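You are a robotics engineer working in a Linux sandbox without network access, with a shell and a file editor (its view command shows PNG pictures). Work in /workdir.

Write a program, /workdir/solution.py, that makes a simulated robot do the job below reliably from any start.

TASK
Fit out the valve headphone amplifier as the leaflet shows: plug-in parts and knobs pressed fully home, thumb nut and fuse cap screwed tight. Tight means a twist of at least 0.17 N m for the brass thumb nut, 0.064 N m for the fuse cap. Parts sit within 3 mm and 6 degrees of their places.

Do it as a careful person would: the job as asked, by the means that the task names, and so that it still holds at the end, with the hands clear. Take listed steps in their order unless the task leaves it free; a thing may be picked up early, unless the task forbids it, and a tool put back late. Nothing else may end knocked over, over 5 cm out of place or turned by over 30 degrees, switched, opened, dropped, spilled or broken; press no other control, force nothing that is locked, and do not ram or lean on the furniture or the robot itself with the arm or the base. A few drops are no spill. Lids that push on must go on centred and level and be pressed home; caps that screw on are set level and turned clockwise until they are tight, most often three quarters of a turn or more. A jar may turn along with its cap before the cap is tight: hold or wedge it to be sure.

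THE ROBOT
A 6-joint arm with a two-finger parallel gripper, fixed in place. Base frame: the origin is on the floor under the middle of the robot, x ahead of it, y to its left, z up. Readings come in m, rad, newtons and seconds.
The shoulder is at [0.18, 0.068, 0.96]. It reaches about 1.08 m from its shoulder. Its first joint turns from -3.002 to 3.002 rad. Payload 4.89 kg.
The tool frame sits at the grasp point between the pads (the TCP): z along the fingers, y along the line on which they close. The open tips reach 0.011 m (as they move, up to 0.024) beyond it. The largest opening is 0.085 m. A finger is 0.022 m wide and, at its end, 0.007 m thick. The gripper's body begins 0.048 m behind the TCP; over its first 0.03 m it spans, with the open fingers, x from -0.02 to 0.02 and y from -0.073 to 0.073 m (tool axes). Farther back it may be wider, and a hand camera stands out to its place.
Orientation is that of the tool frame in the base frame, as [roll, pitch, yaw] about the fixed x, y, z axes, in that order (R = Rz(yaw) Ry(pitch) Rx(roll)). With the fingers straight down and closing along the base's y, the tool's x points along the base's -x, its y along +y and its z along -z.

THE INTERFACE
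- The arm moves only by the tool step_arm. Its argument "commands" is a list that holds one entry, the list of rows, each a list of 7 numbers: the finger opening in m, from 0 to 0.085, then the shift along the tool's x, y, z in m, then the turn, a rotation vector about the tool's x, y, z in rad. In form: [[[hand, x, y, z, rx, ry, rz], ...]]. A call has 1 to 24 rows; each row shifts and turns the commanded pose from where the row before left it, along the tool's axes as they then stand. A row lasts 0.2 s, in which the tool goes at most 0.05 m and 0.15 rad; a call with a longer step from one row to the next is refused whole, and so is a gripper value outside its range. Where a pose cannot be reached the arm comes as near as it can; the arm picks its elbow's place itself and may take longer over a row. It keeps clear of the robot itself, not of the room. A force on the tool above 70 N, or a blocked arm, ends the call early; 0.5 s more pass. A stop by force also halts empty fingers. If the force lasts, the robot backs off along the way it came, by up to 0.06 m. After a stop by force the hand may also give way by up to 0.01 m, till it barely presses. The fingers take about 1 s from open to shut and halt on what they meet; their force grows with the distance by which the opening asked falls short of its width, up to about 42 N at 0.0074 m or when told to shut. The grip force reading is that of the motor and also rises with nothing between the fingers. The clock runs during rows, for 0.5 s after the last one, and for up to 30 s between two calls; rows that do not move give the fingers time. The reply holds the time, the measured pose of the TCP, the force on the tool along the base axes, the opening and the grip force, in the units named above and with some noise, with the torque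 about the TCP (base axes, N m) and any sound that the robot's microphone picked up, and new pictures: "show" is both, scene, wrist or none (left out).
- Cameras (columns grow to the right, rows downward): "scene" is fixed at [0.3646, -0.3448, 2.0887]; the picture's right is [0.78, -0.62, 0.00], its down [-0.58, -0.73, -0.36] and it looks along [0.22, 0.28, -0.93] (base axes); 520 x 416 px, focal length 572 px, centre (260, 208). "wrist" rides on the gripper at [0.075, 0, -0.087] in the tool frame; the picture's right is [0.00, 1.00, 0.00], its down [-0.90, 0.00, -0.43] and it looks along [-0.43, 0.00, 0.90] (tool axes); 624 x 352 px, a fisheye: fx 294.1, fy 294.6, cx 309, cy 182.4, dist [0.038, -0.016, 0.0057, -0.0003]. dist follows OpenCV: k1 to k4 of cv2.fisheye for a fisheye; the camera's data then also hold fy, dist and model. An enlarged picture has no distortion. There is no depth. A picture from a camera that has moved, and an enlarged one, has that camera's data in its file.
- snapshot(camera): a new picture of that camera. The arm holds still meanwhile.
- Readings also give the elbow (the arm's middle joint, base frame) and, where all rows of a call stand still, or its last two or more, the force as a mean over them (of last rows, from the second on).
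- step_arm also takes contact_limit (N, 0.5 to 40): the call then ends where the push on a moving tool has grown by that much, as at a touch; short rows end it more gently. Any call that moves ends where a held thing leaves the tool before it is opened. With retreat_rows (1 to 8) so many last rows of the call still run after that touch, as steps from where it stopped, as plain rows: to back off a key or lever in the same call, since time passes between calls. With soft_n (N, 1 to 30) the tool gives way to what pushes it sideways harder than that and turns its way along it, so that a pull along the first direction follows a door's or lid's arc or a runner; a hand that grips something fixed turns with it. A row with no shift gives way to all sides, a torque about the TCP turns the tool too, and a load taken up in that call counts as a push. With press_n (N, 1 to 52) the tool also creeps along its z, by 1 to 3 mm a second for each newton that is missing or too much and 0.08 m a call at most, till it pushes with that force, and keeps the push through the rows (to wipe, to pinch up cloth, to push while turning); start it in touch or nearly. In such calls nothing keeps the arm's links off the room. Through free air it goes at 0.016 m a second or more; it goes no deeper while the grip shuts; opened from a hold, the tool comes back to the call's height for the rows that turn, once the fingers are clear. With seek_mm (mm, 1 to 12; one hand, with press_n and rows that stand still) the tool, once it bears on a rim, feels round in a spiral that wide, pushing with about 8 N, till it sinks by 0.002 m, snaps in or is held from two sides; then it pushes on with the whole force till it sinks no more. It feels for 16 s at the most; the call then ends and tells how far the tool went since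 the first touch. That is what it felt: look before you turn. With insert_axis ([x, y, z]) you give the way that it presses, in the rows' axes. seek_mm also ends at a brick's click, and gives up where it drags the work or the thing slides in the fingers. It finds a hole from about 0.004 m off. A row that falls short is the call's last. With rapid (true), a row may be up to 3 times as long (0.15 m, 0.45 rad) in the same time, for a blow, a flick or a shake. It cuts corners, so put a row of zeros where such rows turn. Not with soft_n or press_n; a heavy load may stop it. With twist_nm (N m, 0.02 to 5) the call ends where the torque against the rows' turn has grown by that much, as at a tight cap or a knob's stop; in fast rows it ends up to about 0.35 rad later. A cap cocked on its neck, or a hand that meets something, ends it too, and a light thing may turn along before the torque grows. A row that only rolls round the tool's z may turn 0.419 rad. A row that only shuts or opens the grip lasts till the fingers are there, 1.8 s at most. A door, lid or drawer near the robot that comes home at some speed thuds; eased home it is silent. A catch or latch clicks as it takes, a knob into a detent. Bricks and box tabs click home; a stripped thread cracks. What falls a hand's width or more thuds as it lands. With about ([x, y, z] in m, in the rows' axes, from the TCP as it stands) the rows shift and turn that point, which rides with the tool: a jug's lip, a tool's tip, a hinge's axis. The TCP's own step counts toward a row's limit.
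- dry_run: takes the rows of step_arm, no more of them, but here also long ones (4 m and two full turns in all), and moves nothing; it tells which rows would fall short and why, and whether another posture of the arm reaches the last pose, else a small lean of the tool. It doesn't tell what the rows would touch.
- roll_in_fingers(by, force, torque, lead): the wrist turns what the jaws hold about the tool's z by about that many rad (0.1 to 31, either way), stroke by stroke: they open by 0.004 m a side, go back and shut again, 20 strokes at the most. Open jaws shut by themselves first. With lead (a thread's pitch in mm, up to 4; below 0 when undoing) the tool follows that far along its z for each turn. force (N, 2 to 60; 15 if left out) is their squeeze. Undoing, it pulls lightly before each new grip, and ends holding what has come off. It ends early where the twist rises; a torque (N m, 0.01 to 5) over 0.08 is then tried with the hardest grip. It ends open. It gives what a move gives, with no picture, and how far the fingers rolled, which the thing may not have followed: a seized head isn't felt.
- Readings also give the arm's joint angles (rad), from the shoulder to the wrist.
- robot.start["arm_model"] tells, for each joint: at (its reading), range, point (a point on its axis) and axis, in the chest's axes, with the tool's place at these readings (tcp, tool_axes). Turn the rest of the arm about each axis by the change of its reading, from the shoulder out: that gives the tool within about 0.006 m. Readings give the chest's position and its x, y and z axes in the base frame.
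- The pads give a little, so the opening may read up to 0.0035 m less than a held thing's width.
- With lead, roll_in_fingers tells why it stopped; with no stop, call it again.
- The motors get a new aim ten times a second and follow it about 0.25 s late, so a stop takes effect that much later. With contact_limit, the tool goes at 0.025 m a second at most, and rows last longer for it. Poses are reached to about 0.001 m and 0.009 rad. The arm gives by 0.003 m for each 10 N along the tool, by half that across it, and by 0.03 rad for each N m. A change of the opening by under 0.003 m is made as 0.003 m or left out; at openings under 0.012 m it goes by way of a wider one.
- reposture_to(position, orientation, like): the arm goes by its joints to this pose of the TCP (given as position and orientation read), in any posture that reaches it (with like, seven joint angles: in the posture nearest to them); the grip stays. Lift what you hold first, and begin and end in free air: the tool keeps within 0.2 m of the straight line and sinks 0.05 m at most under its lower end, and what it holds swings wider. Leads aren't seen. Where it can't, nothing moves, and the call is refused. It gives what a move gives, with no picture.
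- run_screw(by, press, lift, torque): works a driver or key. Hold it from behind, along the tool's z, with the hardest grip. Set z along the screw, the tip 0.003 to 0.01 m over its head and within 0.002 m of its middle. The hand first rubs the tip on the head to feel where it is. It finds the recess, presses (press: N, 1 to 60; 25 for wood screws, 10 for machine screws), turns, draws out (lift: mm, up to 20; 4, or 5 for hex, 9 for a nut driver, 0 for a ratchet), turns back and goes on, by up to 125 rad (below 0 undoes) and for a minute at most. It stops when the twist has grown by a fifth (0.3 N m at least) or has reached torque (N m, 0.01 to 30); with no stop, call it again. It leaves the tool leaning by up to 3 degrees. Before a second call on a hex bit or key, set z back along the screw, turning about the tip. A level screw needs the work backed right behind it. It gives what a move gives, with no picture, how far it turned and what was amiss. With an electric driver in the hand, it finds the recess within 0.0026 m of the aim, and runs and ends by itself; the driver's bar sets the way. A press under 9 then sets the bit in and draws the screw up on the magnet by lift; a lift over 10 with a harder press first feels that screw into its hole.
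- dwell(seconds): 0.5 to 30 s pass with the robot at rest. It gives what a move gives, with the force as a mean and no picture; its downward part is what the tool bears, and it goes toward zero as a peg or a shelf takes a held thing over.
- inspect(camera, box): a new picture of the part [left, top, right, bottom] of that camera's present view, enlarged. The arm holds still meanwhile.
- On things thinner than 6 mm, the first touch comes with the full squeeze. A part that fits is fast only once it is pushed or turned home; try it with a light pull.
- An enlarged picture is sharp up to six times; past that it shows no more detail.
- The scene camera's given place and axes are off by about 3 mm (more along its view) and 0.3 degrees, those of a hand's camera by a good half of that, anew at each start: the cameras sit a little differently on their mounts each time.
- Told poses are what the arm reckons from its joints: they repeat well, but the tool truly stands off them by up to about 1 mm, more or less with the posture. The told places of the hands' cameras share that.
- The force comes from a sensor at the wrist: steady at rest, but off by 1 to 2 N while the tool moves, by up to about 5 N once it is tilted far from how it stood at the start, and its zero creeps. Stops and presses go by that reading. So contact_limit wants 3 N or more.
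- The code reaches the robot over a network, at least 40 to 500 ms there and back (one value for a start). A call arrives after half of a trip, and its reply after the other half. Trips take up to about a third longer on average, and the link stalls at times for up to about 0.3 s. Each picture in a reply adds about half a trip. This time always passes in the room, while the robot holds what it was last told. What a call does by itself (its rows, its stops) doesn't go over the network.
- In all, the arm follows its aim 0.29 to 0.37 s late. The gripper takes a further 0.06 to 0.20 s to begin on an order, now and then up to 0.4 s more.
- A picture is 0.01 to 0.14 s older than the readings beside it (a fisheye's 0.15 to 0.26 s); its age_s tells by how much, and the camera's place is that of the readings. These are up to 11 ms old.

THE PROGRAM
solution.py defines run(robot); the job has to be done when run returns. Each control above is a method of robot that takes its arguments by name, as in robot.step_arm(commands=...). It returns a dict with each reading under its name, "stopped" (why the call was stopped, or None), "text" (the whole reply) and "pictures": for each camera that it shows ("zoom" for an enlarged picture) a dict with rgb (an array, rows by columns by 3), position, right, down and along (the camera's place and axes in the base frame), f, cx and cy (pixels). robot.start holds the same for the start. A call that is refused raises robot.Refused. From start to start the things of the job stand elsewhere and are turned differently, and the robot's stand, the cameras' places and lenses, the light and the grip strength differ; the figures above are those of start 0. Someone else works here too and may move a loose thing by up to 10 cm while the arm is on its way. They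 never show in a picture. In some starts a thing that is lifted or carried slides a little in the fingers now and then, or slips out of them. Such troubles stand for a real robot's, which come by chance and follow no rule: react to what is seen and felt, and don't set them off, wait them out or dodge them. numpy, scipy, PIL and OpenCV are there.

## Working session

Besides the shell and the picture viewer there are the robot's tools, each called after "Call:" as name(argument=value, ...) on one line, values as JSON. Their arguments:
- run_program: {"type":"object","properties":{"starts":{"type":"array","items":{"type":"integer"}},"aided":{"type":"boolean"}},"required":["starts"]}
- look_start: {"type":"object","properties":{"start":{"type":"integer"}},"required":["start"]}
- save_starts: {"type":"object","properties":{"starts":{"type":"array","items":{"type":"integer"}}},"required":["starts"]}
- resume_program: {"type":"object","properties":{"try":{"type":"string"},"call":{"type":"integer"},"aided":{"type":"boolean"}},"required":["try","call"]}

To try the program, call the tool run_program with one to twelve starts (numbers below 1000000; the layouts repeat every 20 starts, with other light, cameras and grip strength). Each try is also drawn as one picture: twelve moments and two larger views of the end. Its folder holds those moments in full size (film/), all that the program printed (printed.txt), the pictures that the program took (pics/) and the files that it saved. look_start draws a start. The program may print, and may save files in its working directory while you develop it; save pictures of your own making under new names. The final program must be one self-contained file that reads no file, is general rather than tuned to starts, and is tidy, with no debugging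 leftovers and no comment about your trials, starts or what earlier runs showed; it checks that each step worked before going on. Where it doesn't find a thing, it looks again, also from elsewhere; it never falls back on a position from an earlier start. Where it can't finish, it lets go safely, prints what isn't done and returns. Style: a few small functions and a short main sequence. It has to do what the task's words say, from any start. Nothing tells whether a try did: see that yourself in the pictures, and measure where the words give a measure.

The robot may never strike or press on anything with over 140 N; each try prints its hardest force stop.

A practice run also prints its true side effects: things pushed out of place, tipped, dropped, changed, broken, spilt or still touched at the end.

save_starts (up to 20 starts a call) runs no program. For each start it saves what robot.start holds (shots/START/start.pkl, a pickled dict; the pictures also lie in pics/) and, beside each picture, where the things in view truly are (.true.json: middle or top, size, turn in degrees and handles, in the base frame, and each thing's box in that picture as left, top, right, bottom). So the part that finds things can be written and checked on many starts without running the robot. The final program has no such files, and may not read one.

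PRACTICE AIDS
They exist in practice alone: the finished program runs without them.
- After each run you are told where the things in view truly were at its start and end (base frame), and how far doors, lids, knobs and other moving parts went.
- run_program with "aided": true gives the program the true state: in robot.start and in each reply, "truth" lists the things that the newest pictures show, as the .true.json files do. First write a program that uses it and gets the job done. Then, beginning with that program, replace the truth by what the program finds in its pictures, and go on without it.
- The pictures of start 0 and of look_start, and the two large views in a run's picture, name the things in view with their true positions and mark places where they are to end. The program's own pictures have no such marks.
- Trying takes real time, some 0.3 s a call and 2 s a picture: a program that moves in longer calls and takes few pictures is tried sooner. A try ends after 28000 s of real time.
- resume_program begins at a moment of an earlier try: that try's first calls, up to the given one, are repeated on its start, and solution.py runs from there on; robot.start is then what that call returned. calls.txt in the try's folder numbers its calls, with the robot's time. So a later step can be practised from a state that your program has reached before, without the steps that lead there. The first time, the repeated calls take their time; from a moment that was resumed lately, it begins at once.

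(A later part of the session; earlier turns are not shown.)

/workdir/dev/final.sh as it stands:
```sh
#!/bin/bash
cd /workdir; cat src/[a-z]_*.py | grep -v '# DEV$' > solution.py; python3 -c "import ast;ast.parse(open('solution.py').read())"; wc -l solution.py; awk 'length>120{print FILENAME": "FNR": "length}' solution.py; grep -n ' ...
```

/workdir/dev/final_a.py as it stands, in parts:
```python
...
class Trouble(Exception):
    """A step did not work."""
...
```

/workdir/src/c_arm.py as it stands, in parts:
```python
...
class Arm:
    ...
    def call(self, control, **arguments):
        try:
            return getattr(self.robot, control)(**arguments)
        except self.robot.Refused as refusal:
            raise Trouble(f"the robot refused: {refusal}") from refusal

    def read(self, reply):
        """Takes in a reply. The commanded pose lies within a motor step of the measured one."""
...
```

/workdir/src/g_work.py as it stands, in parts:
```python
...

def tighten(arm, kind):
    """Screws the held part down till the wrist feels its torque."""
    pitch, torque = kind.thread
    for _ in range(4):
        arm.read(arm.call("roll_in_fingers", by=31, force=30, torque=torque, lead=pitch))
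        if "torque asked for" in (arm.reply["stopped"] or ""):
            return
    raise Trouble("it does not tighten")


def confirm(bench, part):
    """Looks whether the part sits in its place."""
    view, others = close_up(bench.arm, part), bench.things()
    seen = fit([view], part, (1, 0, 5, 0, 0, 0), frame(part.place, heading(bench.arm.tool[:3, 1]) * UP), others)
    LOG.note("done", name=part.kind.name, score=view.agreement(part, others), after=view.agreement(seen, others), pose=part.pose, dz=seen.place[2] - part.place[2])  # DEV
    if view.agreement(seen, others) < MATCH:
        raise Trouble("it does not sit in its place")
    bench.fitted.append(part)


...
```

```bash
cd /workdir; cat src/c_arm.py; ls -t runs | head -40
```

```text
# ---------------------------------------------------------------- the arm

SHOULDER = np.array([60.0, 0.0, 960.0])
CAMERA = frame((75, 0, -87), (0, -0.4449, 0)) @ frame(turn=np.pi / 2 * UP)
WIDE_OPEN = 85.0
LAST_JOINT = 2.95
WRIST_RADIUS = 65.0


def finger_reach(opening):
    """How far the finger tips stand beyond the tool's origin."""
    return np.interp(opening, [12, 30, 42, 56, 70, 85], [24.3, 23.6, 22.5, 20.2, 16.5, 11])


def gripper(opening, pose=np.eye(4)):
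    """The hand with its camera and fingers."""
    tip, gap = finger_reach(opening), opening / 2
    solids = [box(20, 26, -100, -48), box(20, 42, -100, -75), can(38, -150, -100),
              box(12, 17, -130, -83, x=-42), box(16, 16, -115, -89, x=80), box(20, 12, -115, -100, x=50)]
    for side in (-1, 1):
        solids += [box(11, 3.5, tip - 37.5, tip, y=side * (gap + 3.5)),
                   box(7, 3.5, tip - 45, tip - 6.5, y=side * (gap + 10)),
                   box(14, 16, tip - 60, tip - 38, y=side * (gap + 16)),
                   box(19, 18 + gap / 8, -92, tip - 60, y=side * (44 + gap / 8))]
    return Body(solids, pose)


def wrist_axes(place, axis):
    """The middle of the wrist and the axes of its first two joints, for a tool along axis."""
    middle = place - 242 * axis
    out = middle - SHOULDER
    pan = heading(out) - np.arcsin(134 / max(134, norm(out[:2])))
    side = np.array([-np.sin(pan), np.cos(pan), 0])
    return middle, side, unit(np.cross(axis, side))


def posture(tool):
    """The reach that is left over, the last joint's angle and the wrist joints' places."""
    x, axis = tool[:3, 0], tool[:3, 2]
    middle, side, link = wrist_axes(tool[:3, 3], axis)
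    second = middle - 100 * link
    roll = np.arctan2(np.cross(x, link) @ axis, -x @ link)
    return 817 - norm(second - 134 * side - SHOULDER), roll, np.array([middle, second, second - 127 * side])


def path(start, end, step):
    """Tool poses along a straight line, turning so that the last joint stays within its range."""
    rolls = posture(start)[1], posture(end)[1]

    def between(share):
        mixed = start + share * (end - start)
        place, axis = mixed[:3, 3], unit(mixed[:3, 2])
        x = -put(frame(turn=axis * np.interp(share, (0, 1), rolls)), wrist_axes(place, axis)[2])
        return np.vstack([np.c_[x, np.cross(axis, x), axis, place], (0, 0, 0, 1)])

    count = int(norm(end[:3, 3] - start[:3, 3]) / step) + 1
    while True:
        poses = [between(k / count) for k in range(count + 1)]
        if all(norm(turn_of(inv(a) @ b)) < 0.14 for a, b in zip(poses, poses[1:])):
            return poses
        count += 1 + count // 5


class Arm:
    """The robot, driven by poses of its tool in the base frame."""

    def __init__(self, robot):
        self.robot, self.hand, self.mount = robot, WIDE_OPEN, CAMERA
        self.aim, self.heard = None, ""
        self.read(robot.start)

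    def call(self, control, **arguments):
        try:
            return getattr(self.robot, control)(**arguments)
        except self.robot.Refused as refusal:
            raise Trouble(f"the robot refused: {refusal}") from refusal

    def read(self, reply):
        """Takes in a reply. The commanded pose lies within a motor step of the measured one."""
        self.reply, self.opening = reply, 1000 * reply["grip_width"]
        self.heard, self.twist = self.heard + str(reply.get("heard", "")), reply["moment"][2]
        turn = Rotation.from_euler("xyz", reply["orientation"]).as_rotvec()
        self.tool = frame(1000 * np.array(reply["position"]), turn)
        lead = np.eye(4) if self.aim is None else inv(self.tool) @ self.aim
        self.aim = self.tool @ frame(np.clip(lead[:3, 3], -0.6, 0.6), np.clip(turn_of(lead), -0.005, 0.005))

    @property
    def place(self):
        return self.tool[:3, 3]

    def send(self, poses, **options):
        """Runs through the poses, the first being the present one. False if it was stopped."""
        steps = [inv(a) @ b for a, b in zip(poses, poses[1:])]
        rows = [[self.hand / 1000, *(s[:3, 3] / 1000).tolist(), *turn_of(s).tolist()] for s in steps]
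        for k in range(0, len(rows), 24):
            self.aim = poses[min(k + 24, len(rows))]
            self.read(self.call("step_arm", commands=[rows[k:k + 24]], **options))
            if self.reply["stopped"]:
                return False
        return True

    def grip(self, opening):
        self.hand = min(opening, WIDE_OPEN)
        self.send([self.aim] * 4)

    def press(self, force, rows, change=np.eye(4), **options):
        """Pushes straight down, making the change of pose meanwhile."""
        down = (-self.aim[2, :3]).tolist()
        self.send([self.aim] + [change @ self.aim] * rows, press_n=force, insert_axis=down, **options)

    def move(self, *goals, step=45, **options):
        """Goes straight from goal to goal, coming to rest at each. False if it was stopped."""
        poses = [self.aim]
        for goal in goals:
            poses += path(poses[-1], goal, step)[1:] + [goal]
        return self.send(poses, **options)

    def picture(self, point, half):
        """An enlarged picture of what lies within half of the point."""
        seen = put(inv(self.tool @ self.mount), point)
        middle = (309, 182) + 296 * np.arctan2(norm(seen[:2]), seen[2]) * unit(seen[:2])
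        size = max(296 * np.arctan2(half, norm(seen)), 45)
        middle = np.clip(middle, (20, 20), (604, 332))
        corners = np.clip(np.r_[middle - size, middle + size], 0, (624, 352) * 2)
        reply = self.call("inspect", camera="wrist", box=corners.round().astype(int).tolist())
        return View(reply["pictures"]["zoom"], self.tool, self.mount, self.opening)

    def rise(self):
        self.move(raised(self.aim, max(0, TABLE + 240 - self.place[2])))

    def view(self, point, half, distance, swing=0.0, slant=-0.17):
        """Takes the camera above the point, as upright as the reach allows, for a picture."""
        for tilt in np.arange(0, 0.8, 0.1):
            tool = pointing_down(heading(point) + swing, tilt * np.cos(swing))
            tool[:3, 3] = point - put(tool @ CAMERA, (0, slant * distance, distance))
            if posture(tool)[0] > 15:
                break
        self.move(tool)
        return self.picture(point, half)
035_start176
034_start166
033_start174
032_start174
031_start214
030_start216
029_start214
028_start216
027_start216
026_start214
025_start211
025_start215
025_start218
025_start213
025_start217
025_start214
025_start216
025_start210
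025_start212
025_start219
024_start207
024_start206
024_start209
024_start203
024_start200
024_start208
024_start202
024_start204
024_start205
024_start201
023_start161
023_start45
023_start167
023_start160
023_start164
023_start163
023_start169
023_start143
023_start168
023_start162
```

```bash
cd /workdir; for r in 031_start214 032_start174 033_start174 034_start166 035_start176; do echo == $r; cat runs/$r/printed.txt | cut -c1-1200; ls runs/$r; done; cat dev/exp_state.txt | head -30; grep -n roll_in runs/025_start214/calls.txt
```

```text
== 031_start214
0.045 rolled 12.409 7 the twist at the wrist rose to the torque asked for  ([(136.0, 0.816)], [-138.0])
0.064 rolled 0.14 2 the twist at the wrist rose to the torque asked for  ([(127.0, 0.816)], [-138.0])
0.082 rolled 0.017 2 the twist at the wrist rose to the torque asked for  ([(125.0, 0.816)], [-138.0])
0.1 rolled 0.0 2 the twist at the wrist rose to the torque asked for  ([(125.0, 0.816)], [-138.0])
0.1 rolled 0.0 2 the twist at the wrist rose to the torque asked for  ([(125.0, 0.816)], [-138.0])
0.12 rolled 0.0 2 the twist at the wrist rose to the torque asked for  ([(125.0, 0.816)], [-138.0])
0.14 rolled 0.105 2 the twist at the wrist rose to the torque asked for  ([(125.0, 0.816)], [-138.0])
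0.17 rolled 0.0 2 the twist at the wrist rose to the torque asked for  ([(125.0, 0.816)], [-138.0])
0.2 rolled 0.105 2 the twist at the wrist rose to the torque asked for  ([(125.0, 0.816)], [-138.0])
0.25 rolled 0.105 2 the twist at the wrist rose to the torque asked for  ([(125.0, 0.816)], [-138.0])
0.3 rolled 0.087 2 the twist at the wrist rose to the torque asked for  ([(126.0, 0.816)], [-138.0])
0.4 rolled 13.963 5   ([(122.0, 0.816)], [-138.0])
0.6 rolled 3.77 4 it turns too hard, or the strokes slip, at about 0.40 N m  ([(122.0, 0.816)], [-138.0])
calls.txt
film
film.png
pics
printed.txt
solution.py
== 032_start174
brass thumb nut [176.0] | T 0.22 rolled 0.0 ok  [169.0] | T 0.22 rolled 0.0 ok  [167.0] | T 0.26 rolled 0.349 ok  [165.0] | T 0.26 rolled 0.0 ok  [164.0] | T 0.26 rolled 0.0 ok  [164.0] | T 0.3 rolled 0.0 ok  [164.0]
calls.txt
film
film.png
pics
printed.txt
solution.py
== 033_start174
fuse cap [143.0] | T 0.1 rolled 0.017 ok  [140.0] | T 0.1 rolled 0.0 ok  [141.0] | T 0.14 rolled 0.087 ok  [140.0] | T 0.14 rolled 0.087 ok  [139.0] | T 0.2 rolled 0.087 ok  [141.0] | T 0.2 rolled 0.087 ok  [140.0]
calls.txt
film
film.png
pics
printed.txt
solution.py
== 034_start166
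brass thumb nut [-4.0] | T 0.22 rolled 0.017 ok  [-4.0] | T 0.22 rolled 0.017 ok  [-4.0] | T 0.26 rolled 0.297 ok  [-4.0] | T 0.26 rolled 0.017 ok  [-5.0] | T 0.26 rolled 0.017 ok  [-5.0] | T 0.3 rolled 2.007 None  [-7.0]
calls.txt
film
film.png
pics
printed.txt
solution.py
== 035_start176
fuse cap [-169.0] | T 0.1 rolled 0.017 ok  [-174.0] | T 0.1 rolled 0.017 ok  [-175.0] | T 0.14 rolled 0.105 ok  [-172.0] | T 0.14 rolled 0.017 ok  [-175.0] | T 0.2 rolled 0.105 ok  [-175.0] | T 0.2 rolled 0.105 ok  [-175.0]
calls.txt
film
film.png
pics
printed.txt
solution.py
{'name': 'small valve', 'held': [[-0.25664292275389894, 0.9665016348808396, -0.0029999955000026097, -0.6969637459644673], [0.9665035321286072, 0.2566483700755629, 0.0015926457495542376, -0.010337259212519712], [0.0023092386760398846, -0.0024907649870452757, -0.9999942317366215, 53.84197613486742], [0.0, 0.0, 0.0, 1.0]], 'target': [[0.8023505523972518, 0.5968530732666338, 0.0, 445.69699408373685], [-0.5968530732666337, 0.8023505523972515, 0.0, -647.4407254715318], [0.0, 0.0, 0.9999999999999999, 805.0], [0.0, 0.0, 0.0, 1.0]]}
50:50 199.8 s roll_in_fingers
51:51 267.4 s roll_in_fingers
52:52 304.7 s roll_in_fingers
85:85 433.4 s roll_in_fingers
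```

```bash
cd /workdir; cat src/e_bench.py
```

```text
# ---------------------------------------------------------------- the bench

LIKELY = 0.38
SURVEY = [(-110, 240), (120, 240), (120, 0), (120, -240), (-110, -240), (-110, 0)]
TILES = list(product(range(-200, 201, 100), range(-300, 301, 100), [0]))


def find_furniture(arm):
    """The chassis and the pair of racks beside it, looked for where the scene camera points."""
    scene = arm.robot.start["pictures"]["scene"]
    eye, ray = 1000 * np.array(scene["position"]), np.array(scene["along"])
    middle = eye + ray * (TABLE - eye[2]) / ray[2]
    for ahead, swing in ((40, 0), (-60, 0.6), (120, -0.6)):
        spot = frame(middle, heading(middle) * UP) @ frame((ahead, 0, 0))
        view = arm.view(spot[:3, 3], 480, 600, swing)
        score, chassis = best_match([view], Body(CHASSIS, spot).turned(range(0, 360, 5)), 260)
        beside = [frame(chassis.place, heading(chassis.place) * UP) @ frame((0, y, 0)) for y in RACK_SIDES]
        racks = [best_match([view], Body(RACK, pose).turned(range(-40, 41, 4)), 130, [chassis]) for pose in beside]
        if min(score, racks[0][0], racks[1][0]) > LIKELY:
            left, right = (rack.place for _, rack in racks)
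            pair = Body(RACKS, frame((left + right) / 2, (heading(left - right) - np.pi / 2) * UP))
            return view, *(fit([view], body, spans=(10, 5, 3)) for body in (chassis, pair))
    raise Trouble("the chassis and its racks are not to be seen")


def find_leaflet(views, racks):
    """The stand on which the leaflet leans, somewhere behind the chassis."""
    sheets = [Body(SHEET, racks.pose @ frame((150, y, 7), (0, -np.pi / 3, 0))) for y in (-105, -35, 35, 105)]
    matches = [best_match(views[-1:], [guess], 50)[1] for sheet in sheets for guess in sheet.turned(range(-2, 3))]
    fits = [fit(views, match, spans=(8, 4)) for match in matches]
    return Body(STAND, max(fits, key=lambda sheet: evidence(views, sheet, [])).pose)


def clutter(view, known):
    """Posts that stand for the strongly coloured things which the known bodies do not account for."""
    ticks = np.arange(-200, 200, 8)
    spots = np.array(list(product(ticks + view.eye[0], ticks + view.eye[1], [TABLE + 30])))
    spots = spots[view.shows(spots, 3)]
    colourful = np.maximum(view.colours["vivid"], view.colours["leaf"])
    spots = spots[view.sample(colourful, 0, np.zeros((1, 3)), spots) > 0.8]
    ground = view.eye + (spots - view.eye) * (view.eye[2] - TABLE) / (view.eye[2] - TABLE - 30)
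    spots = spots[in_sight(view.eye, ground, [view.hand, *known], shrink=-8)]
    return [Body([can(5, -30, 30)], frame(spot)) for spot in spots]


def evidence(views, body, others):
    """Grows with each piece of the outline that the pictures show, and falls with each that they do not."""
    return sum((share - 0.45) * length for share, length in (view.support(body, others) for view in views))


def overall(views, body, others):
    """The body's score over all the pictures, each counting by how much of it it shows."""
    lengths = [view.support(body, others)[1] for view in views]
    scores = [length and view.search(body, 3, others)[0] for view, length in zip(views, lengths)]
    return np.average([*scores, UNSEEN], weights=[*lengths, 30])


class Bench:
    """What stands where. The racks' frame lies between them, with x away from the robot."""

    def __init__(self, arm):
        self.arm, self.fitted, self.loose = arm, [], []
        overview, self.chassis, self.racks = find_furniture(arm)
        views = self.look_round(mount_leeway=(2, 2, 3, 0.004, 0.004, 0.004))
        self.surroundings = [find_leaflet(views + [overview], self.racks), Body(SURROUNDINGS, self.racks.pose)]
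        self.take_stock(views, self.as_supplied)

    def things(self, but=None):
        return [body for body in (self.chassis, self.racks, *self.fitted, *self.loose) if body is not but]

    def obstacles(self, but=None):
        return self.things(but) + self.surroundings + self.clutter

    def homes(self, kind):
        """The places for this kind of part that are still empty."""
        taken = sum(part.kind is kind for part in self.fitted)
        return [self.chassis.pose @ frame(place) for place in kind.places[taken:]]

    def slots(self, kind):
        return [self.racks.pose @ frame((0, y, 0)) @ frame(kind.slot, np.pi / 2 * UP) for y in RACK_SIDES if kind.slot]

    def missing(self, kind):
        return len(self.homes(kind)) > sum(part.kind is kind for part in self.loose)

    def move_chassis(self, pose):
        change = pose @ inv(self.chassis.pose)
        for body in (self.chassis, *self.fitted):
            body.pose = change @ body.pose
        return change

    def look_round(self, swing=0.0, **calibration):
        """Pictures of the whole bench. They also tell the furniture's poses and, if asked, how the camera sits."""
        arm, spans = self.arm, (6, 3, 1.5, 1, 0.7)
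        views = [arm.view(put(self.racks.pose, (x, y, 0)), 170, 380, swing) for x, y in SURVEY]
        close = [arm.view(self.chassis.place + 55 * UP, 165, 245, side) for side in (-1.5, 1.5)]
        self.move_chassis(best_match(close, Body(CASE, self.chassis.pose).turned(range(-30, 31, 3)), 110)[1].pose)
        self.move_chassis(fit(views + close, self.chassis, others=self.fitted, spans=spans, **calibration).pose)
        self.racks = fit(views, self.racks, others=[self.chassis], spans=spans)
        arm.mount = views[0].mount
        LOG.note("furniture", chassis=self.chassis.pose, racks=self.racks.pose, mount=arm.mount)  # DEV
        return views

    def take_stock(self, views, expected):
        """Finds the parts that are not fitted yet, the big ones first: where they are expected, else anywhere."""
        kinds = [kind for kind in sorted(LEAFLET, key=lambda kind: -kind.grip) for _ in kind.places]
        self.loose = []
        for kind in filter(self.missing, kinds):
            score, part = best_match(views, *expected(kind), self.things() + self.surroundings)
            LOG.note("found", name=kind.name, score=score, pose=part and part.pose)  # DEV
            self.loose += [part] if score > 0.45 else []
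        for kind in filter(self.missing, kinds):
            self.loose += filter(None, [self.hunt(kind, views)])
        known = self.things() + self.surroundings[:1]
        self.clutter = [post for view in views for post in clutter(view, known)
                        if self.surroundings[1].distance(post.place[None]).min() > 0]

    def as_supplied(self, kind):
        """The poses to try for a part that stands in its rack or on the table, and how far round them to look."""
        part = Body(kind.solids, np.eye(4), kind)
        if kind.slot:
            return [part.at(slot) for slot in self.slots(kind)], 5
        turns = [0] if part.round else range(0, 90, 5)
        return [guess for tile in TILES for guess in part.at(self.racks.pose @ frame(tile)).turned(turns)], 72

    def leads(self, kind, views):
        """Where a part may be: for each lead, the part there and the other poses that it could have."""
        part, others = Body(kind.solids, np.eye(4), kind), self.things() + self.surroundings
        spots = [self.racks.pose @ frame(spot) for spot in TILES + list(product((-80, 0, 80), RACK_SIDES, [RACK_TOP]))]
        spots += [self.chassis.pose @ frame(spot) for spot in product((-90, 0, 90), (-45, 45), [DECK])]
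        for spot in spots:
            ways = ways_to_rest(part, spot, 30) if part.round else part.at(spot).turned(range(0, 90, 6))
            for guess in filter(None, (best_match([view], ways, 72, others)[1] for view in views)):
                yield guess, ways_to_rest(part, frame((*guess.middle[:2], spot[2, 3])), 15)
        for seat in self.homes(kind) + self.slots(kind):
            if not near([body for body in others if body.kind is kind], part.at(seat).middle, 1):
                heights = np.linspace(0, kind.entry, kind.entry // 4 + 1)
                guess = best_match(views, [part.at(raised(seat, height)) for height in heights], 4, others)[1]
                yield from [(guess, [guess])] if guess else []

    def hunt(self, kind, views):
        """Examines the likeliest leads to a part. None if it is at none of them."""
        tried, finds, others = [], [(0.4, None)], self.things() + self.surroundings
        for guess, ways in sorted(self.leads(kind, views), key=lambda lead: -overall(views, lead[0], others)):
            if len(tried) < 5 and not near(tried, guess.middle, 5) and finds[-1][0] < 0.55:
                tried.append(guess)
                finds.append(self.examine(ways))
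        return max(finds, key=lambda find: find[0])[1]

    def examine(self, ways):
        """Measures from three sides a part that rests in about one of these ways: score and part."""
        guess, kind = ways[0], ways[0].kind
        views = [self.arm.view(guess.middle, guess.top / 2 + 45, 360, swing, 0.1) for swing in (-1.5, 0, 1.5)]
        others = near(self.things(), guess.middle, 150)
        matches = sorted((best_match(views, [way], 15, others) for way in ways), key=lambda match: -match[0])
        fits = []
        for _, way in matches[:8]:
            tip, spans = 0.05 * (way.lying or not way.round), (kind.grip / 6, 3, 1.5, 0.7)
            body = fit(views, way, (20, 20, 3, tip, tip, 6 * tip), frame(way.middle), others, spans)
            rolls = range(0, 360 // kind.turns, 3) if kind.keyed and way.lying else [0]
            fits += [body.at(pose) for pose in body.pose @ spins(rolls)]
        part = max(fits, key=lambda body: evidence(views, body, others))
        LOG.note("examined", name=kind.name, score=overall(views, part, others), pose=part.pose, ways=[way.pose for way in ways], mount=self.arm.mount)  # DEV
        return overall(views, part, others), part
```

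```bash
cd /workdir; cat src/a_geometry.py src/f_plan.py; cat dev/logger.py
```

```text
"""Fits out the valve headphone amplifier. Lengths are in mm, angles in rad.

Every thing is described once, as a few boxes, cans and balls. That description serves to find
it in the hand camera's pictures, to measure its pose and to keep the hand clear of it.
"""
from collections import namedtuple
from functools import cached_property
from itertools import product
from typing import NamedTuple

import cv2
import numpy as np
from numpy.linalg import inv, norm
from scipy.optimize import least_squares
from scipy.spatial.transform import Rotation

UP = np.array([0.0, 0.0, 1.0])
TABLE = 740.0


class Trouble(Exception):
    """A step did not work."""


# ---------------------------------------------------------------- geometry

def frame(place=(0, 0, 0), turn=(0, 0, 0)):
    pose = np.eye(4)
    pose[:3, :3] = Rotation.from_rotvec(turn).as_matrix()
    pose[:3, 3] = place
    return pose


def put(pose, points):
    return np.asarray(points) @ pose[:3, :3].T + pose[:3, 3]


def turn_of(pose):
    return Rotation.from_matrix(pose[:3, :3]).as_rotvec()


def raised(pose, height):
    return frame(height * UP) @ pose


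def spins(degrees):
    return np.array([frame(turn=angle * UP) for angle in np.radians(degrees)])


def dot(a, b):
    return (a * b) @ np.ones(3)


def unit(v):
    return v / (norm(v, axis=-1, keepdims=True) + 1e-12)


def heading(v):
    return np.arctan2(v[1], v[0])


def pointing_down(yaw, tilt=0.0):
    """Tool orientation that faces along yaw; a positive tilt swings the fingers forward."""
    return frame(turn=yaw * UP) @ frame(turn=(0, np.pi - tilt, 0))


def tilt_of(tool):
    return np.arccos(np.clip(-tool[..., 2, 2], -1, 1))


Solid = namedtuple("Solid", "centre half curved colour")


def box(x_half, y_half, low, high, colour=None, x=0, y=0):
    return Solid((x, y, (low + high) / 2), (x_half, y_half, (high - low) / 2), (0, 0, 0), colour)


def can(radius, low, high, colour=None, x=0, y=0):
    return box(radius, radius, low, high, colour, x, y)._replace(curved=(1, 1, 0))


def disc(radius, z, colour):
    return can(radius, z - 0.1, z + 0.1, colour)


def ball(radius, z, colour=None):
    return Solid((0, 0, z), (radius,) * 3, (1, 1, 1), colour)


def strokes(solid, eye):
    """A solid's edges and outlines, as seen from eye, as polylines about its centre."""
    (hx, hy, hz), eye = solid.half, eye - solid.centre
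    angles = np.linspace(0, 2 * np.pi, int(np.clip(4 * hx, 16, 48)) + 1)
    circle = np.c_[np.cos(angles), np.sin(angles), 0 * angles]
    if solid.curved[2]:
        across = unit(np.cross(eye, (0.6, 0.8, 0)))
        plane = np.array([across, np.cross(unit(eye), across), UP])
        near = hx / norm(eye)
        return [hx * (near * unit(eye) + np.sqrt(1 - min(near, 1) ** 2) * circle @ plane)]

    def line(a, b):
        return np.linspace(a, b, int(np.clip(norm(a - b) / 2, 2, 30)) + 1)

    if solid.curved[0]:
        rims = [hx * circle]
        grazing = heading(eye) + np.arccos(hx / max(hx, norm(eye[:2]))) * np.array([-1, 1])
        posts = hx * np.c_[np.cos(grazing), np.sin(grazing), [0, 0]]
    else:
        posts = np.array([[hx, hy, 0], [-hx, hy, 0], [-hx, -hy, 0], [hx, -hy, 0]])
        rims = [line(posts[k - 1], posts[k]) for k in range(4)]
    if hz < 0.5:
        return rims
    return ([rim + z * UP for rim in rims for z in (hz, -hz)]
            + [line(post - hz * UP, post + hz * UP) for post in posts])


class Body:
    """Solids that share a pose."""

    def __init__(self, solids, pose, kind=None):
        self.solids, self.pose, self.kind = solids, pose, kind
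        self.centre, self.half, self.curved = (np.array([s[k] for s in solids], float) for k in range(3))

    def at(self, pose):
        return Body(self.solids, pose, self.kind)

    @property
    def place(self):
        return self.pose[:3, 3]

    @property
    def middle(self):
        return put(self.pose, self.centre[0])

    @property
    def top(self):
        """The height of the body over its own origin."""
        return (self.centre + self.half)[:, 2].max()

    @property
    def bottom(self):
        return (self.centre - self.half)[:, 2].min()

    @property
    def upright(self):
        return self.pose[2, 2] > 0.9

    @property
    def lying(self):
        return abs(self.pose[2, 2]) < 0.9

    @property
    def round(self):
        return bool(self.curved[0, 0])

    def turned(self, degrees):
        """Copies turned about the vertical through the middle."""
        return [self.at(pose) for pose in frame(self.middle) @ spins(degrees) @ frame(-self.middle) @ self.pose]

    def distance(self, points):
        """How far each point is from each solid, 0 inside it."""
        offset = np.abs(put(inv(self.pose), points)[:, None] - self.centre)
        flat = np.maximum(offset - self.half, 0) * (1 - self.curved)
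        radial = np.maximum(np.sqrt(dot(offset, offset * self.curved)) - self.half[:, 0], 0)
        return np.sqrt(dot(flat, flat) + radial ** 2)

    def hits(self, eye, points, shrink=0.0):
        """For each ray from eye to a point, and each solid: the share of the way at which it enters."""
        half = np.maximum(self.half - shrink, 1e-3)
        start = (put(inv(self.pose), eye) - self.centre) / half
        way = ((points - eye) @ self.pose[:3, :3])[:, None] / half + 1e-12
        near, far = (-np.sign(way) - start) / way, (np.sign(way) - start) / way
        a, b = dot(way, way * self.curved) + 1e-12, dot(way, start * self.curved)
        root = b * b - a * (dot(start, start * self.curved) - 1)
        enter = np.maximum(near.max(2), (-b - np.sqrt(np.abs(root))) / a)
        leave = np.minimum(far.min(2), (-b + np.sqrt(np.abs(root))) / a)
        return np.where((root > 0) & (enter < leave) & (enter > 0), enter, np.inf)

    @property
    def opaque(self):
        return Body([s for s in self.solids if s.colour], self.pose)

    def outline(self, eye, others):
        """Points on the edges that can be seen from eye, and the edges' directions there."""
        own, own_eye = self.opaque, put(inv(self.pose), eye)
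        lines = [line + s.centre for s in own.solids for line in strokes(s, own_eye)]
        points = put(self.pose, np.vstack([(line[1:] + line[:-1]) / 2 for line in lines]))
        ways = unit(np.vstack([np.diff(line, axis=0) for line in lines])) @ self.pose[:3, :3].T
        seen = in_sight(eye, points, [own, *others])
        return points[seen], ways[seen]

    def patches(self, eye, others):
        """For each colour, points of the surface that show it to eye."""
        own = self.opaque
        z = np.linspace(-0.95, 0.95, 30)
        pattern = 0.87 * unit(np.c_[np.cos(37 * z), np.sin(37 * z), z / np.sqrt(1 - z * z)])
        aims = put(self.pose, (own.centre[:, None] + own.half[:, None] * pattern).reshape(-1, 3))
        shares = own.hits(eye, aims)
        points = eye + np.minimum(shares.min(1), 1)[:, None] * (aims - eye)
        colours = np.array([s.colour for s in own.solids])[shares.argmin(1)]
        seen = in_sight(eye, points, others)
        return {colour: thinned(points[seen & (colours == colour)], 24) for colour in set(colours[seen])}

    def cloud(self, spacing):
        """Points that fill the body."""
        points = []
        for centre, half, curved in zip(self.centre, self.half, self.curved):
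            grid = np.array(list(product(*(np.linspace(-1, 1, int(2 * h / spacing) + 2) for h in half))))
            grid /= 1 + curved * (np.maximum(norm(grid * curved, axis=1, keepdims=True), 1) - 1)
            points.append(centre + half * grid)
        return put(self.pose, np.vstack(points))


def near(bodies, point, radius):
    return [body for body in bodies if body.distance(point[None]).min() < radius]


def in_sight(eye, points, bodies, shrink=0.15):
    seen = np.ones(len(points), bool)
    for body in bodies:
        seen &= body.hits(eye, points, shrink).min(1) > 1
    return seen


def thinned(items, most):
    return items[::len(items) // most + 1]


# ---------------------------------------------------------------- planning

PITCHES = np.radians([0, 7, 14, 21, 30, 38, 45, 52, 60, 75, 90])
MOST_TILT = 1.15
SLACK = 12
COLLISION = 1000

# grasp: the tool's pose in the part's frame; target: the pose that the part is to have
Move = namedtuple("Move", "cost part grasp target")


def grasps(part):
    """Tool poses in the part's frame, with the pads round one of its ends and clear of what it lies on."""
    kind = part.kind
    for pitch, end in product(np.r_[PITCHES, -PITCHES[1:]], (np.eye(4), upside_down(part))):
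        along = part.top - kind.depth + 4 * np.cos(pitch) + 11 * abs(np.sin(pitch))
        aside = 0 if part.upright else max(0, 4 * abs(np.sin(pitch)) + 11 * np.cos(pitch) + 2 - part.half[0, 0])
        grasp = (frame((-np.sign(pitch) * aside, 0, along)) @ pointing_down(0, pitch)
                 @ frame((4 - finger_reach(kind.grip)) * UP))
        if part.lying:
            yield from end @ frame(turn=heading((part.pose @ end)[2]) * UP) @ spins((0, 180)) @ grasp
        else:
            yield from end @ spins(kind.faces) @ grasp


def gaps(tool, points, bodies):
    """How near the points that ride with the tool, or the wrist, come to each solid."""
    points, wrist = put(tool, points), posture(tool)[2]
    return np.concatenate([np.minimum(body.distance(points).min(0), body.distance(wrist).min(0) - WRIST_RADIUS)
                           for body in bodies])


def lean(tools, most):
    """The cost of each tool pose's tilt. The fingers have to close level."""
    tilt = tilt_of(tools)
    return np.where((tilt < most) & (np.abs(tools[..., 2, 1]) < 0.2), 75 * tilt ** 2, np.inf)


def awkwardness(tool, hand, bodies):
    """How ill a tool pose suits the arm and how near the hand, given as points, comes to the bodies."""
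    spare, roll, _ = posture(raised(tool, 50))
    if spare < 0 or abs(roll) > LAST_JOINT - 0.1:
        return np.inf
    room = gaps(tool, hand, bodies)
    crowding = COLLISION * (room <= 0).sum() + 100 * np.exp(-room.clip(0) / 3).sum()
    return crowding + 30 * np.exp(-spare / 20) + 0.3 * roll ** 2


def plan(bench, part, target, turns=ANY_WAY, most_tilt=MOST_TILT):
    """The grasp that best suits both the part's present pose and its target, in one of so many turns."""
    hand, costs = gripper(part.kind.grip + SLACK).cloud(10), {}
    here, there = (near(bench.obstacles(but=part), pose[:3, 3], 260) for pose in (part.pose, target))

    def cost(tool, bodies):
        key = (tool.round(2) + 0).tobytes()
        if key not in costs:
            costs[key] = awkwardness(tool, hand, bodies)
        return costs[key]

    holds, targets = np.array(list(grasps(part))), target @ spins(range(0, 360, 360 // turns))
    leans = lean(part.pose @ holds, MOST_TILT) + lean(targets[:, None] @ holds, most_tilt)
    best = Move(np.inf, part, None, None)
    for turn, hold in zip(*np.unravel_index(leans.argsort(None), leans.shape)):
        if leans[turn, hold] >= best.cost:
            break
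        total = leans[turn, hold] + cost(part.pose @ holds[hold], here) + cost(targets[turn] @ holds[hold], there)
        if total < best.cost:
            best = Move(total, part, holds[hold], targets[turn])
    return best


def free_spots(bench, part):
    """The three roomiest spots on the near side of the table, each facing the robot."""
    spots = put(bench.racks.pose, list(product((-185, -160), range(-280, 281, 40), [0])))
    room = np.min([body.distance(spots + 60 * UP).min(1) for body in bench.things(but=part) + bench.clutter], axis=0)
    return [frame(spot, heading(-spot) * UP) for spot in spots[np.argsort(-room)[:3]]]


def cheapest(moves):
    return min(moves, key=lambda move: move.cost)


def next_move(bench, kind):
    """The move that fits a part of this kind and True; else one that puts it down handier and False."""
    parts = [part for part in bench.loose if part.kind is kind]
    if not parts:
        raise Trouble("it is not to be seen")
    home = bench.homes(kind)[0]
    best = cheapest(plan(bench, part, home, kind.turns, 0.03 if kind.thread else MOST_TILT) for part in parts)
    if best.cost < COLLISION:
        return best, True
    for rest in [on_its_side(parts[0])] if kind.slot else [np.eye(4), on_its_side(parts[0])]:
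        aside = cheapest(plan(bench, part, spot @ rest) for part in parts for spot in free_spots(bench, part))
        if aside.cost < COLLISION:
            return aside, False
    raise Trouble("it is not to be reached")


# ---- development only
import pickle as _pickle
np.set_printoptions(precision=2, suppress=True, linewidth=200)
class _Logged:
    def __init__(s, robot):
        s._r = robot; s.start = robot.start; s.Refused = robot.Refused; s.log = [('start', {}, s._slim(robot.start))]
    def _slim(s, r):
        r = dict(r); r['pictures'] = {k: {a: b for a, b in p.items() if a != 'rgb'} for k, p in (r.get('pictures') or {}).items()}
        return r
    def __getattr__(s, name):
        f = getattr(s._r, name)
        def call(**kw):
            r = f(**kw); s.log.append((name, kw, s._slim(r))); return r
        return call
    def note(s, tag, **kw): s.log.append(('note', tag, kw))
_run = run
def run(robot):
    global LOG
    LOG = _Logged(robot)
    try: _run(LOG)
    finally: _pickle.dump(LOG.log, open('log.pkl', 'wb'))
```

```bash
cd /workdir; python3 - <<'E'
p='src/g_work.py'
s=open(p).read()
old=s[s.index('def tighten(arm, kind):'):s.index('def confirm(bench, part):')]
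new='''def roll(arm, angle, pitch, torque):
    """Turns the part between the fingers clockwise. True if the wrist has felt the torque."""
    arm.read(arm.call("roll_in_fingers", by=angle, force=30, torque=torque, lead=pitch))
    return "torque asked for" in (arm.reply["stopped"] or "")


def tighten(arm, kind):
    """Screws the held part down till the wrist feels its torque, and nips it up till it has settled."""
    pitch, torque = kind.thread
    if not any(roll(arm, 31, pitch, torque) for _ in range(4)):
        raise Trouble("it does not tighten")
    firm = [roll(arm, 2, pitch, share * torque) for share in (1.2, 1.2, 1.2, 1)]
    if not any(firm):
        raise Trouble("it does not stay tight")


'''
s=s.replace(old,new)
open(p,'w').write(s)
E
grep -n '\broll\b' src/*.py
```

```text
src/c_arm.py:44:    roll = np.arctan2(np.cross(x, link) @ axis, -x @ link)
src/c_arm.py:45:    return 817 - norm(second - 134 * side - SHOULDER), roll, np.array([middle, second, second - 127 * side])
src/f_plan.py:43:    spare, roll, _ = posture(raised(tool, 50))
src/f_plan.py:44:    if spare < 0 or abs(roll) > LAST_JOINT - 0.1:
src/f_plan.py:48:    return crowding + 30 * np.exp(-spare / 20) + 0.3 * roll ** 2
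src/g_work.py:188:def roll(arm, angle, pitch, torque):
src/g_work.py:197:    if not any(roll(arm, 31, pitch, torque) for _ in range(4)):
src/g_work.py:199:    firm = [roll(arm, 2, pitch, share * torque) for share in (1.2, 1.2, 1.2, 1)]
```

```bash
cd /workdir; sed -i 's/^def roll(arm/def screw(arm/; s/any(roll(arm/any(screw(arm/; s/\[roll(arm/[screw(arm/' src/g_work.py; grep -n 'screw' src/*.py; dev/final.sh; cp solution.py dev/final_b.py; diff dev/final_a.py dev/final_b.py
```

```text
src/d_things.py:46:    thread: tuple = None                # pitch and torque, if it screws on
src/g_work.py:188:def screw(arm, angle, pitch, torque):
src/g_work.py:197:    if not any(screw(arm, 31, pitch, torque) for _ in range(4)):
src/g_work.py:199:    firm = [screw(arm, 2, pitch, share * torque) for share in (1.2, 1.2, 1.2, 1)]
1172 solution.py
1085a1086,1091
> def screw(arm, angle, pitch, torque):
>     """Turns the part between the fingers clockwise. True if the wrist has felt the torque."""
>     arm.read(arm.call("roll_in_fingers", by=angle, force=30, torque=torque, lead=pitch))
>     return "torque asked for" in (arm.reply["stopped"] or "")
> 
> 
1087c1093
<     """Screws the held part down till the wrist feels its torque."""
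---
>     """Screws the held part down till the wrist feels its torque, and nips it up till it has settled."""
1089,1093c1095,1099
<     for _ in range(4):
<         arm.read(arm.call("roll_in_fingers", by=31, force=30, torque=torque, lead=pitch))
<         if "torque asked for" in (arm.reply["stopped"] or ""):
<             return
<     raise Trouble("it does not tighten")
---
>     if not any(screw(arm, 31, pitch, torque) for _ in range(4)):
>         raise Trouble("it does not tighten")
>     firm = [screw(arm, 2, pitch, share * torque) for share in (1.2, 1.2, 1.2, 1)]
>     if not any(firm):
>         raise Trouble("it does not stay tight")
```

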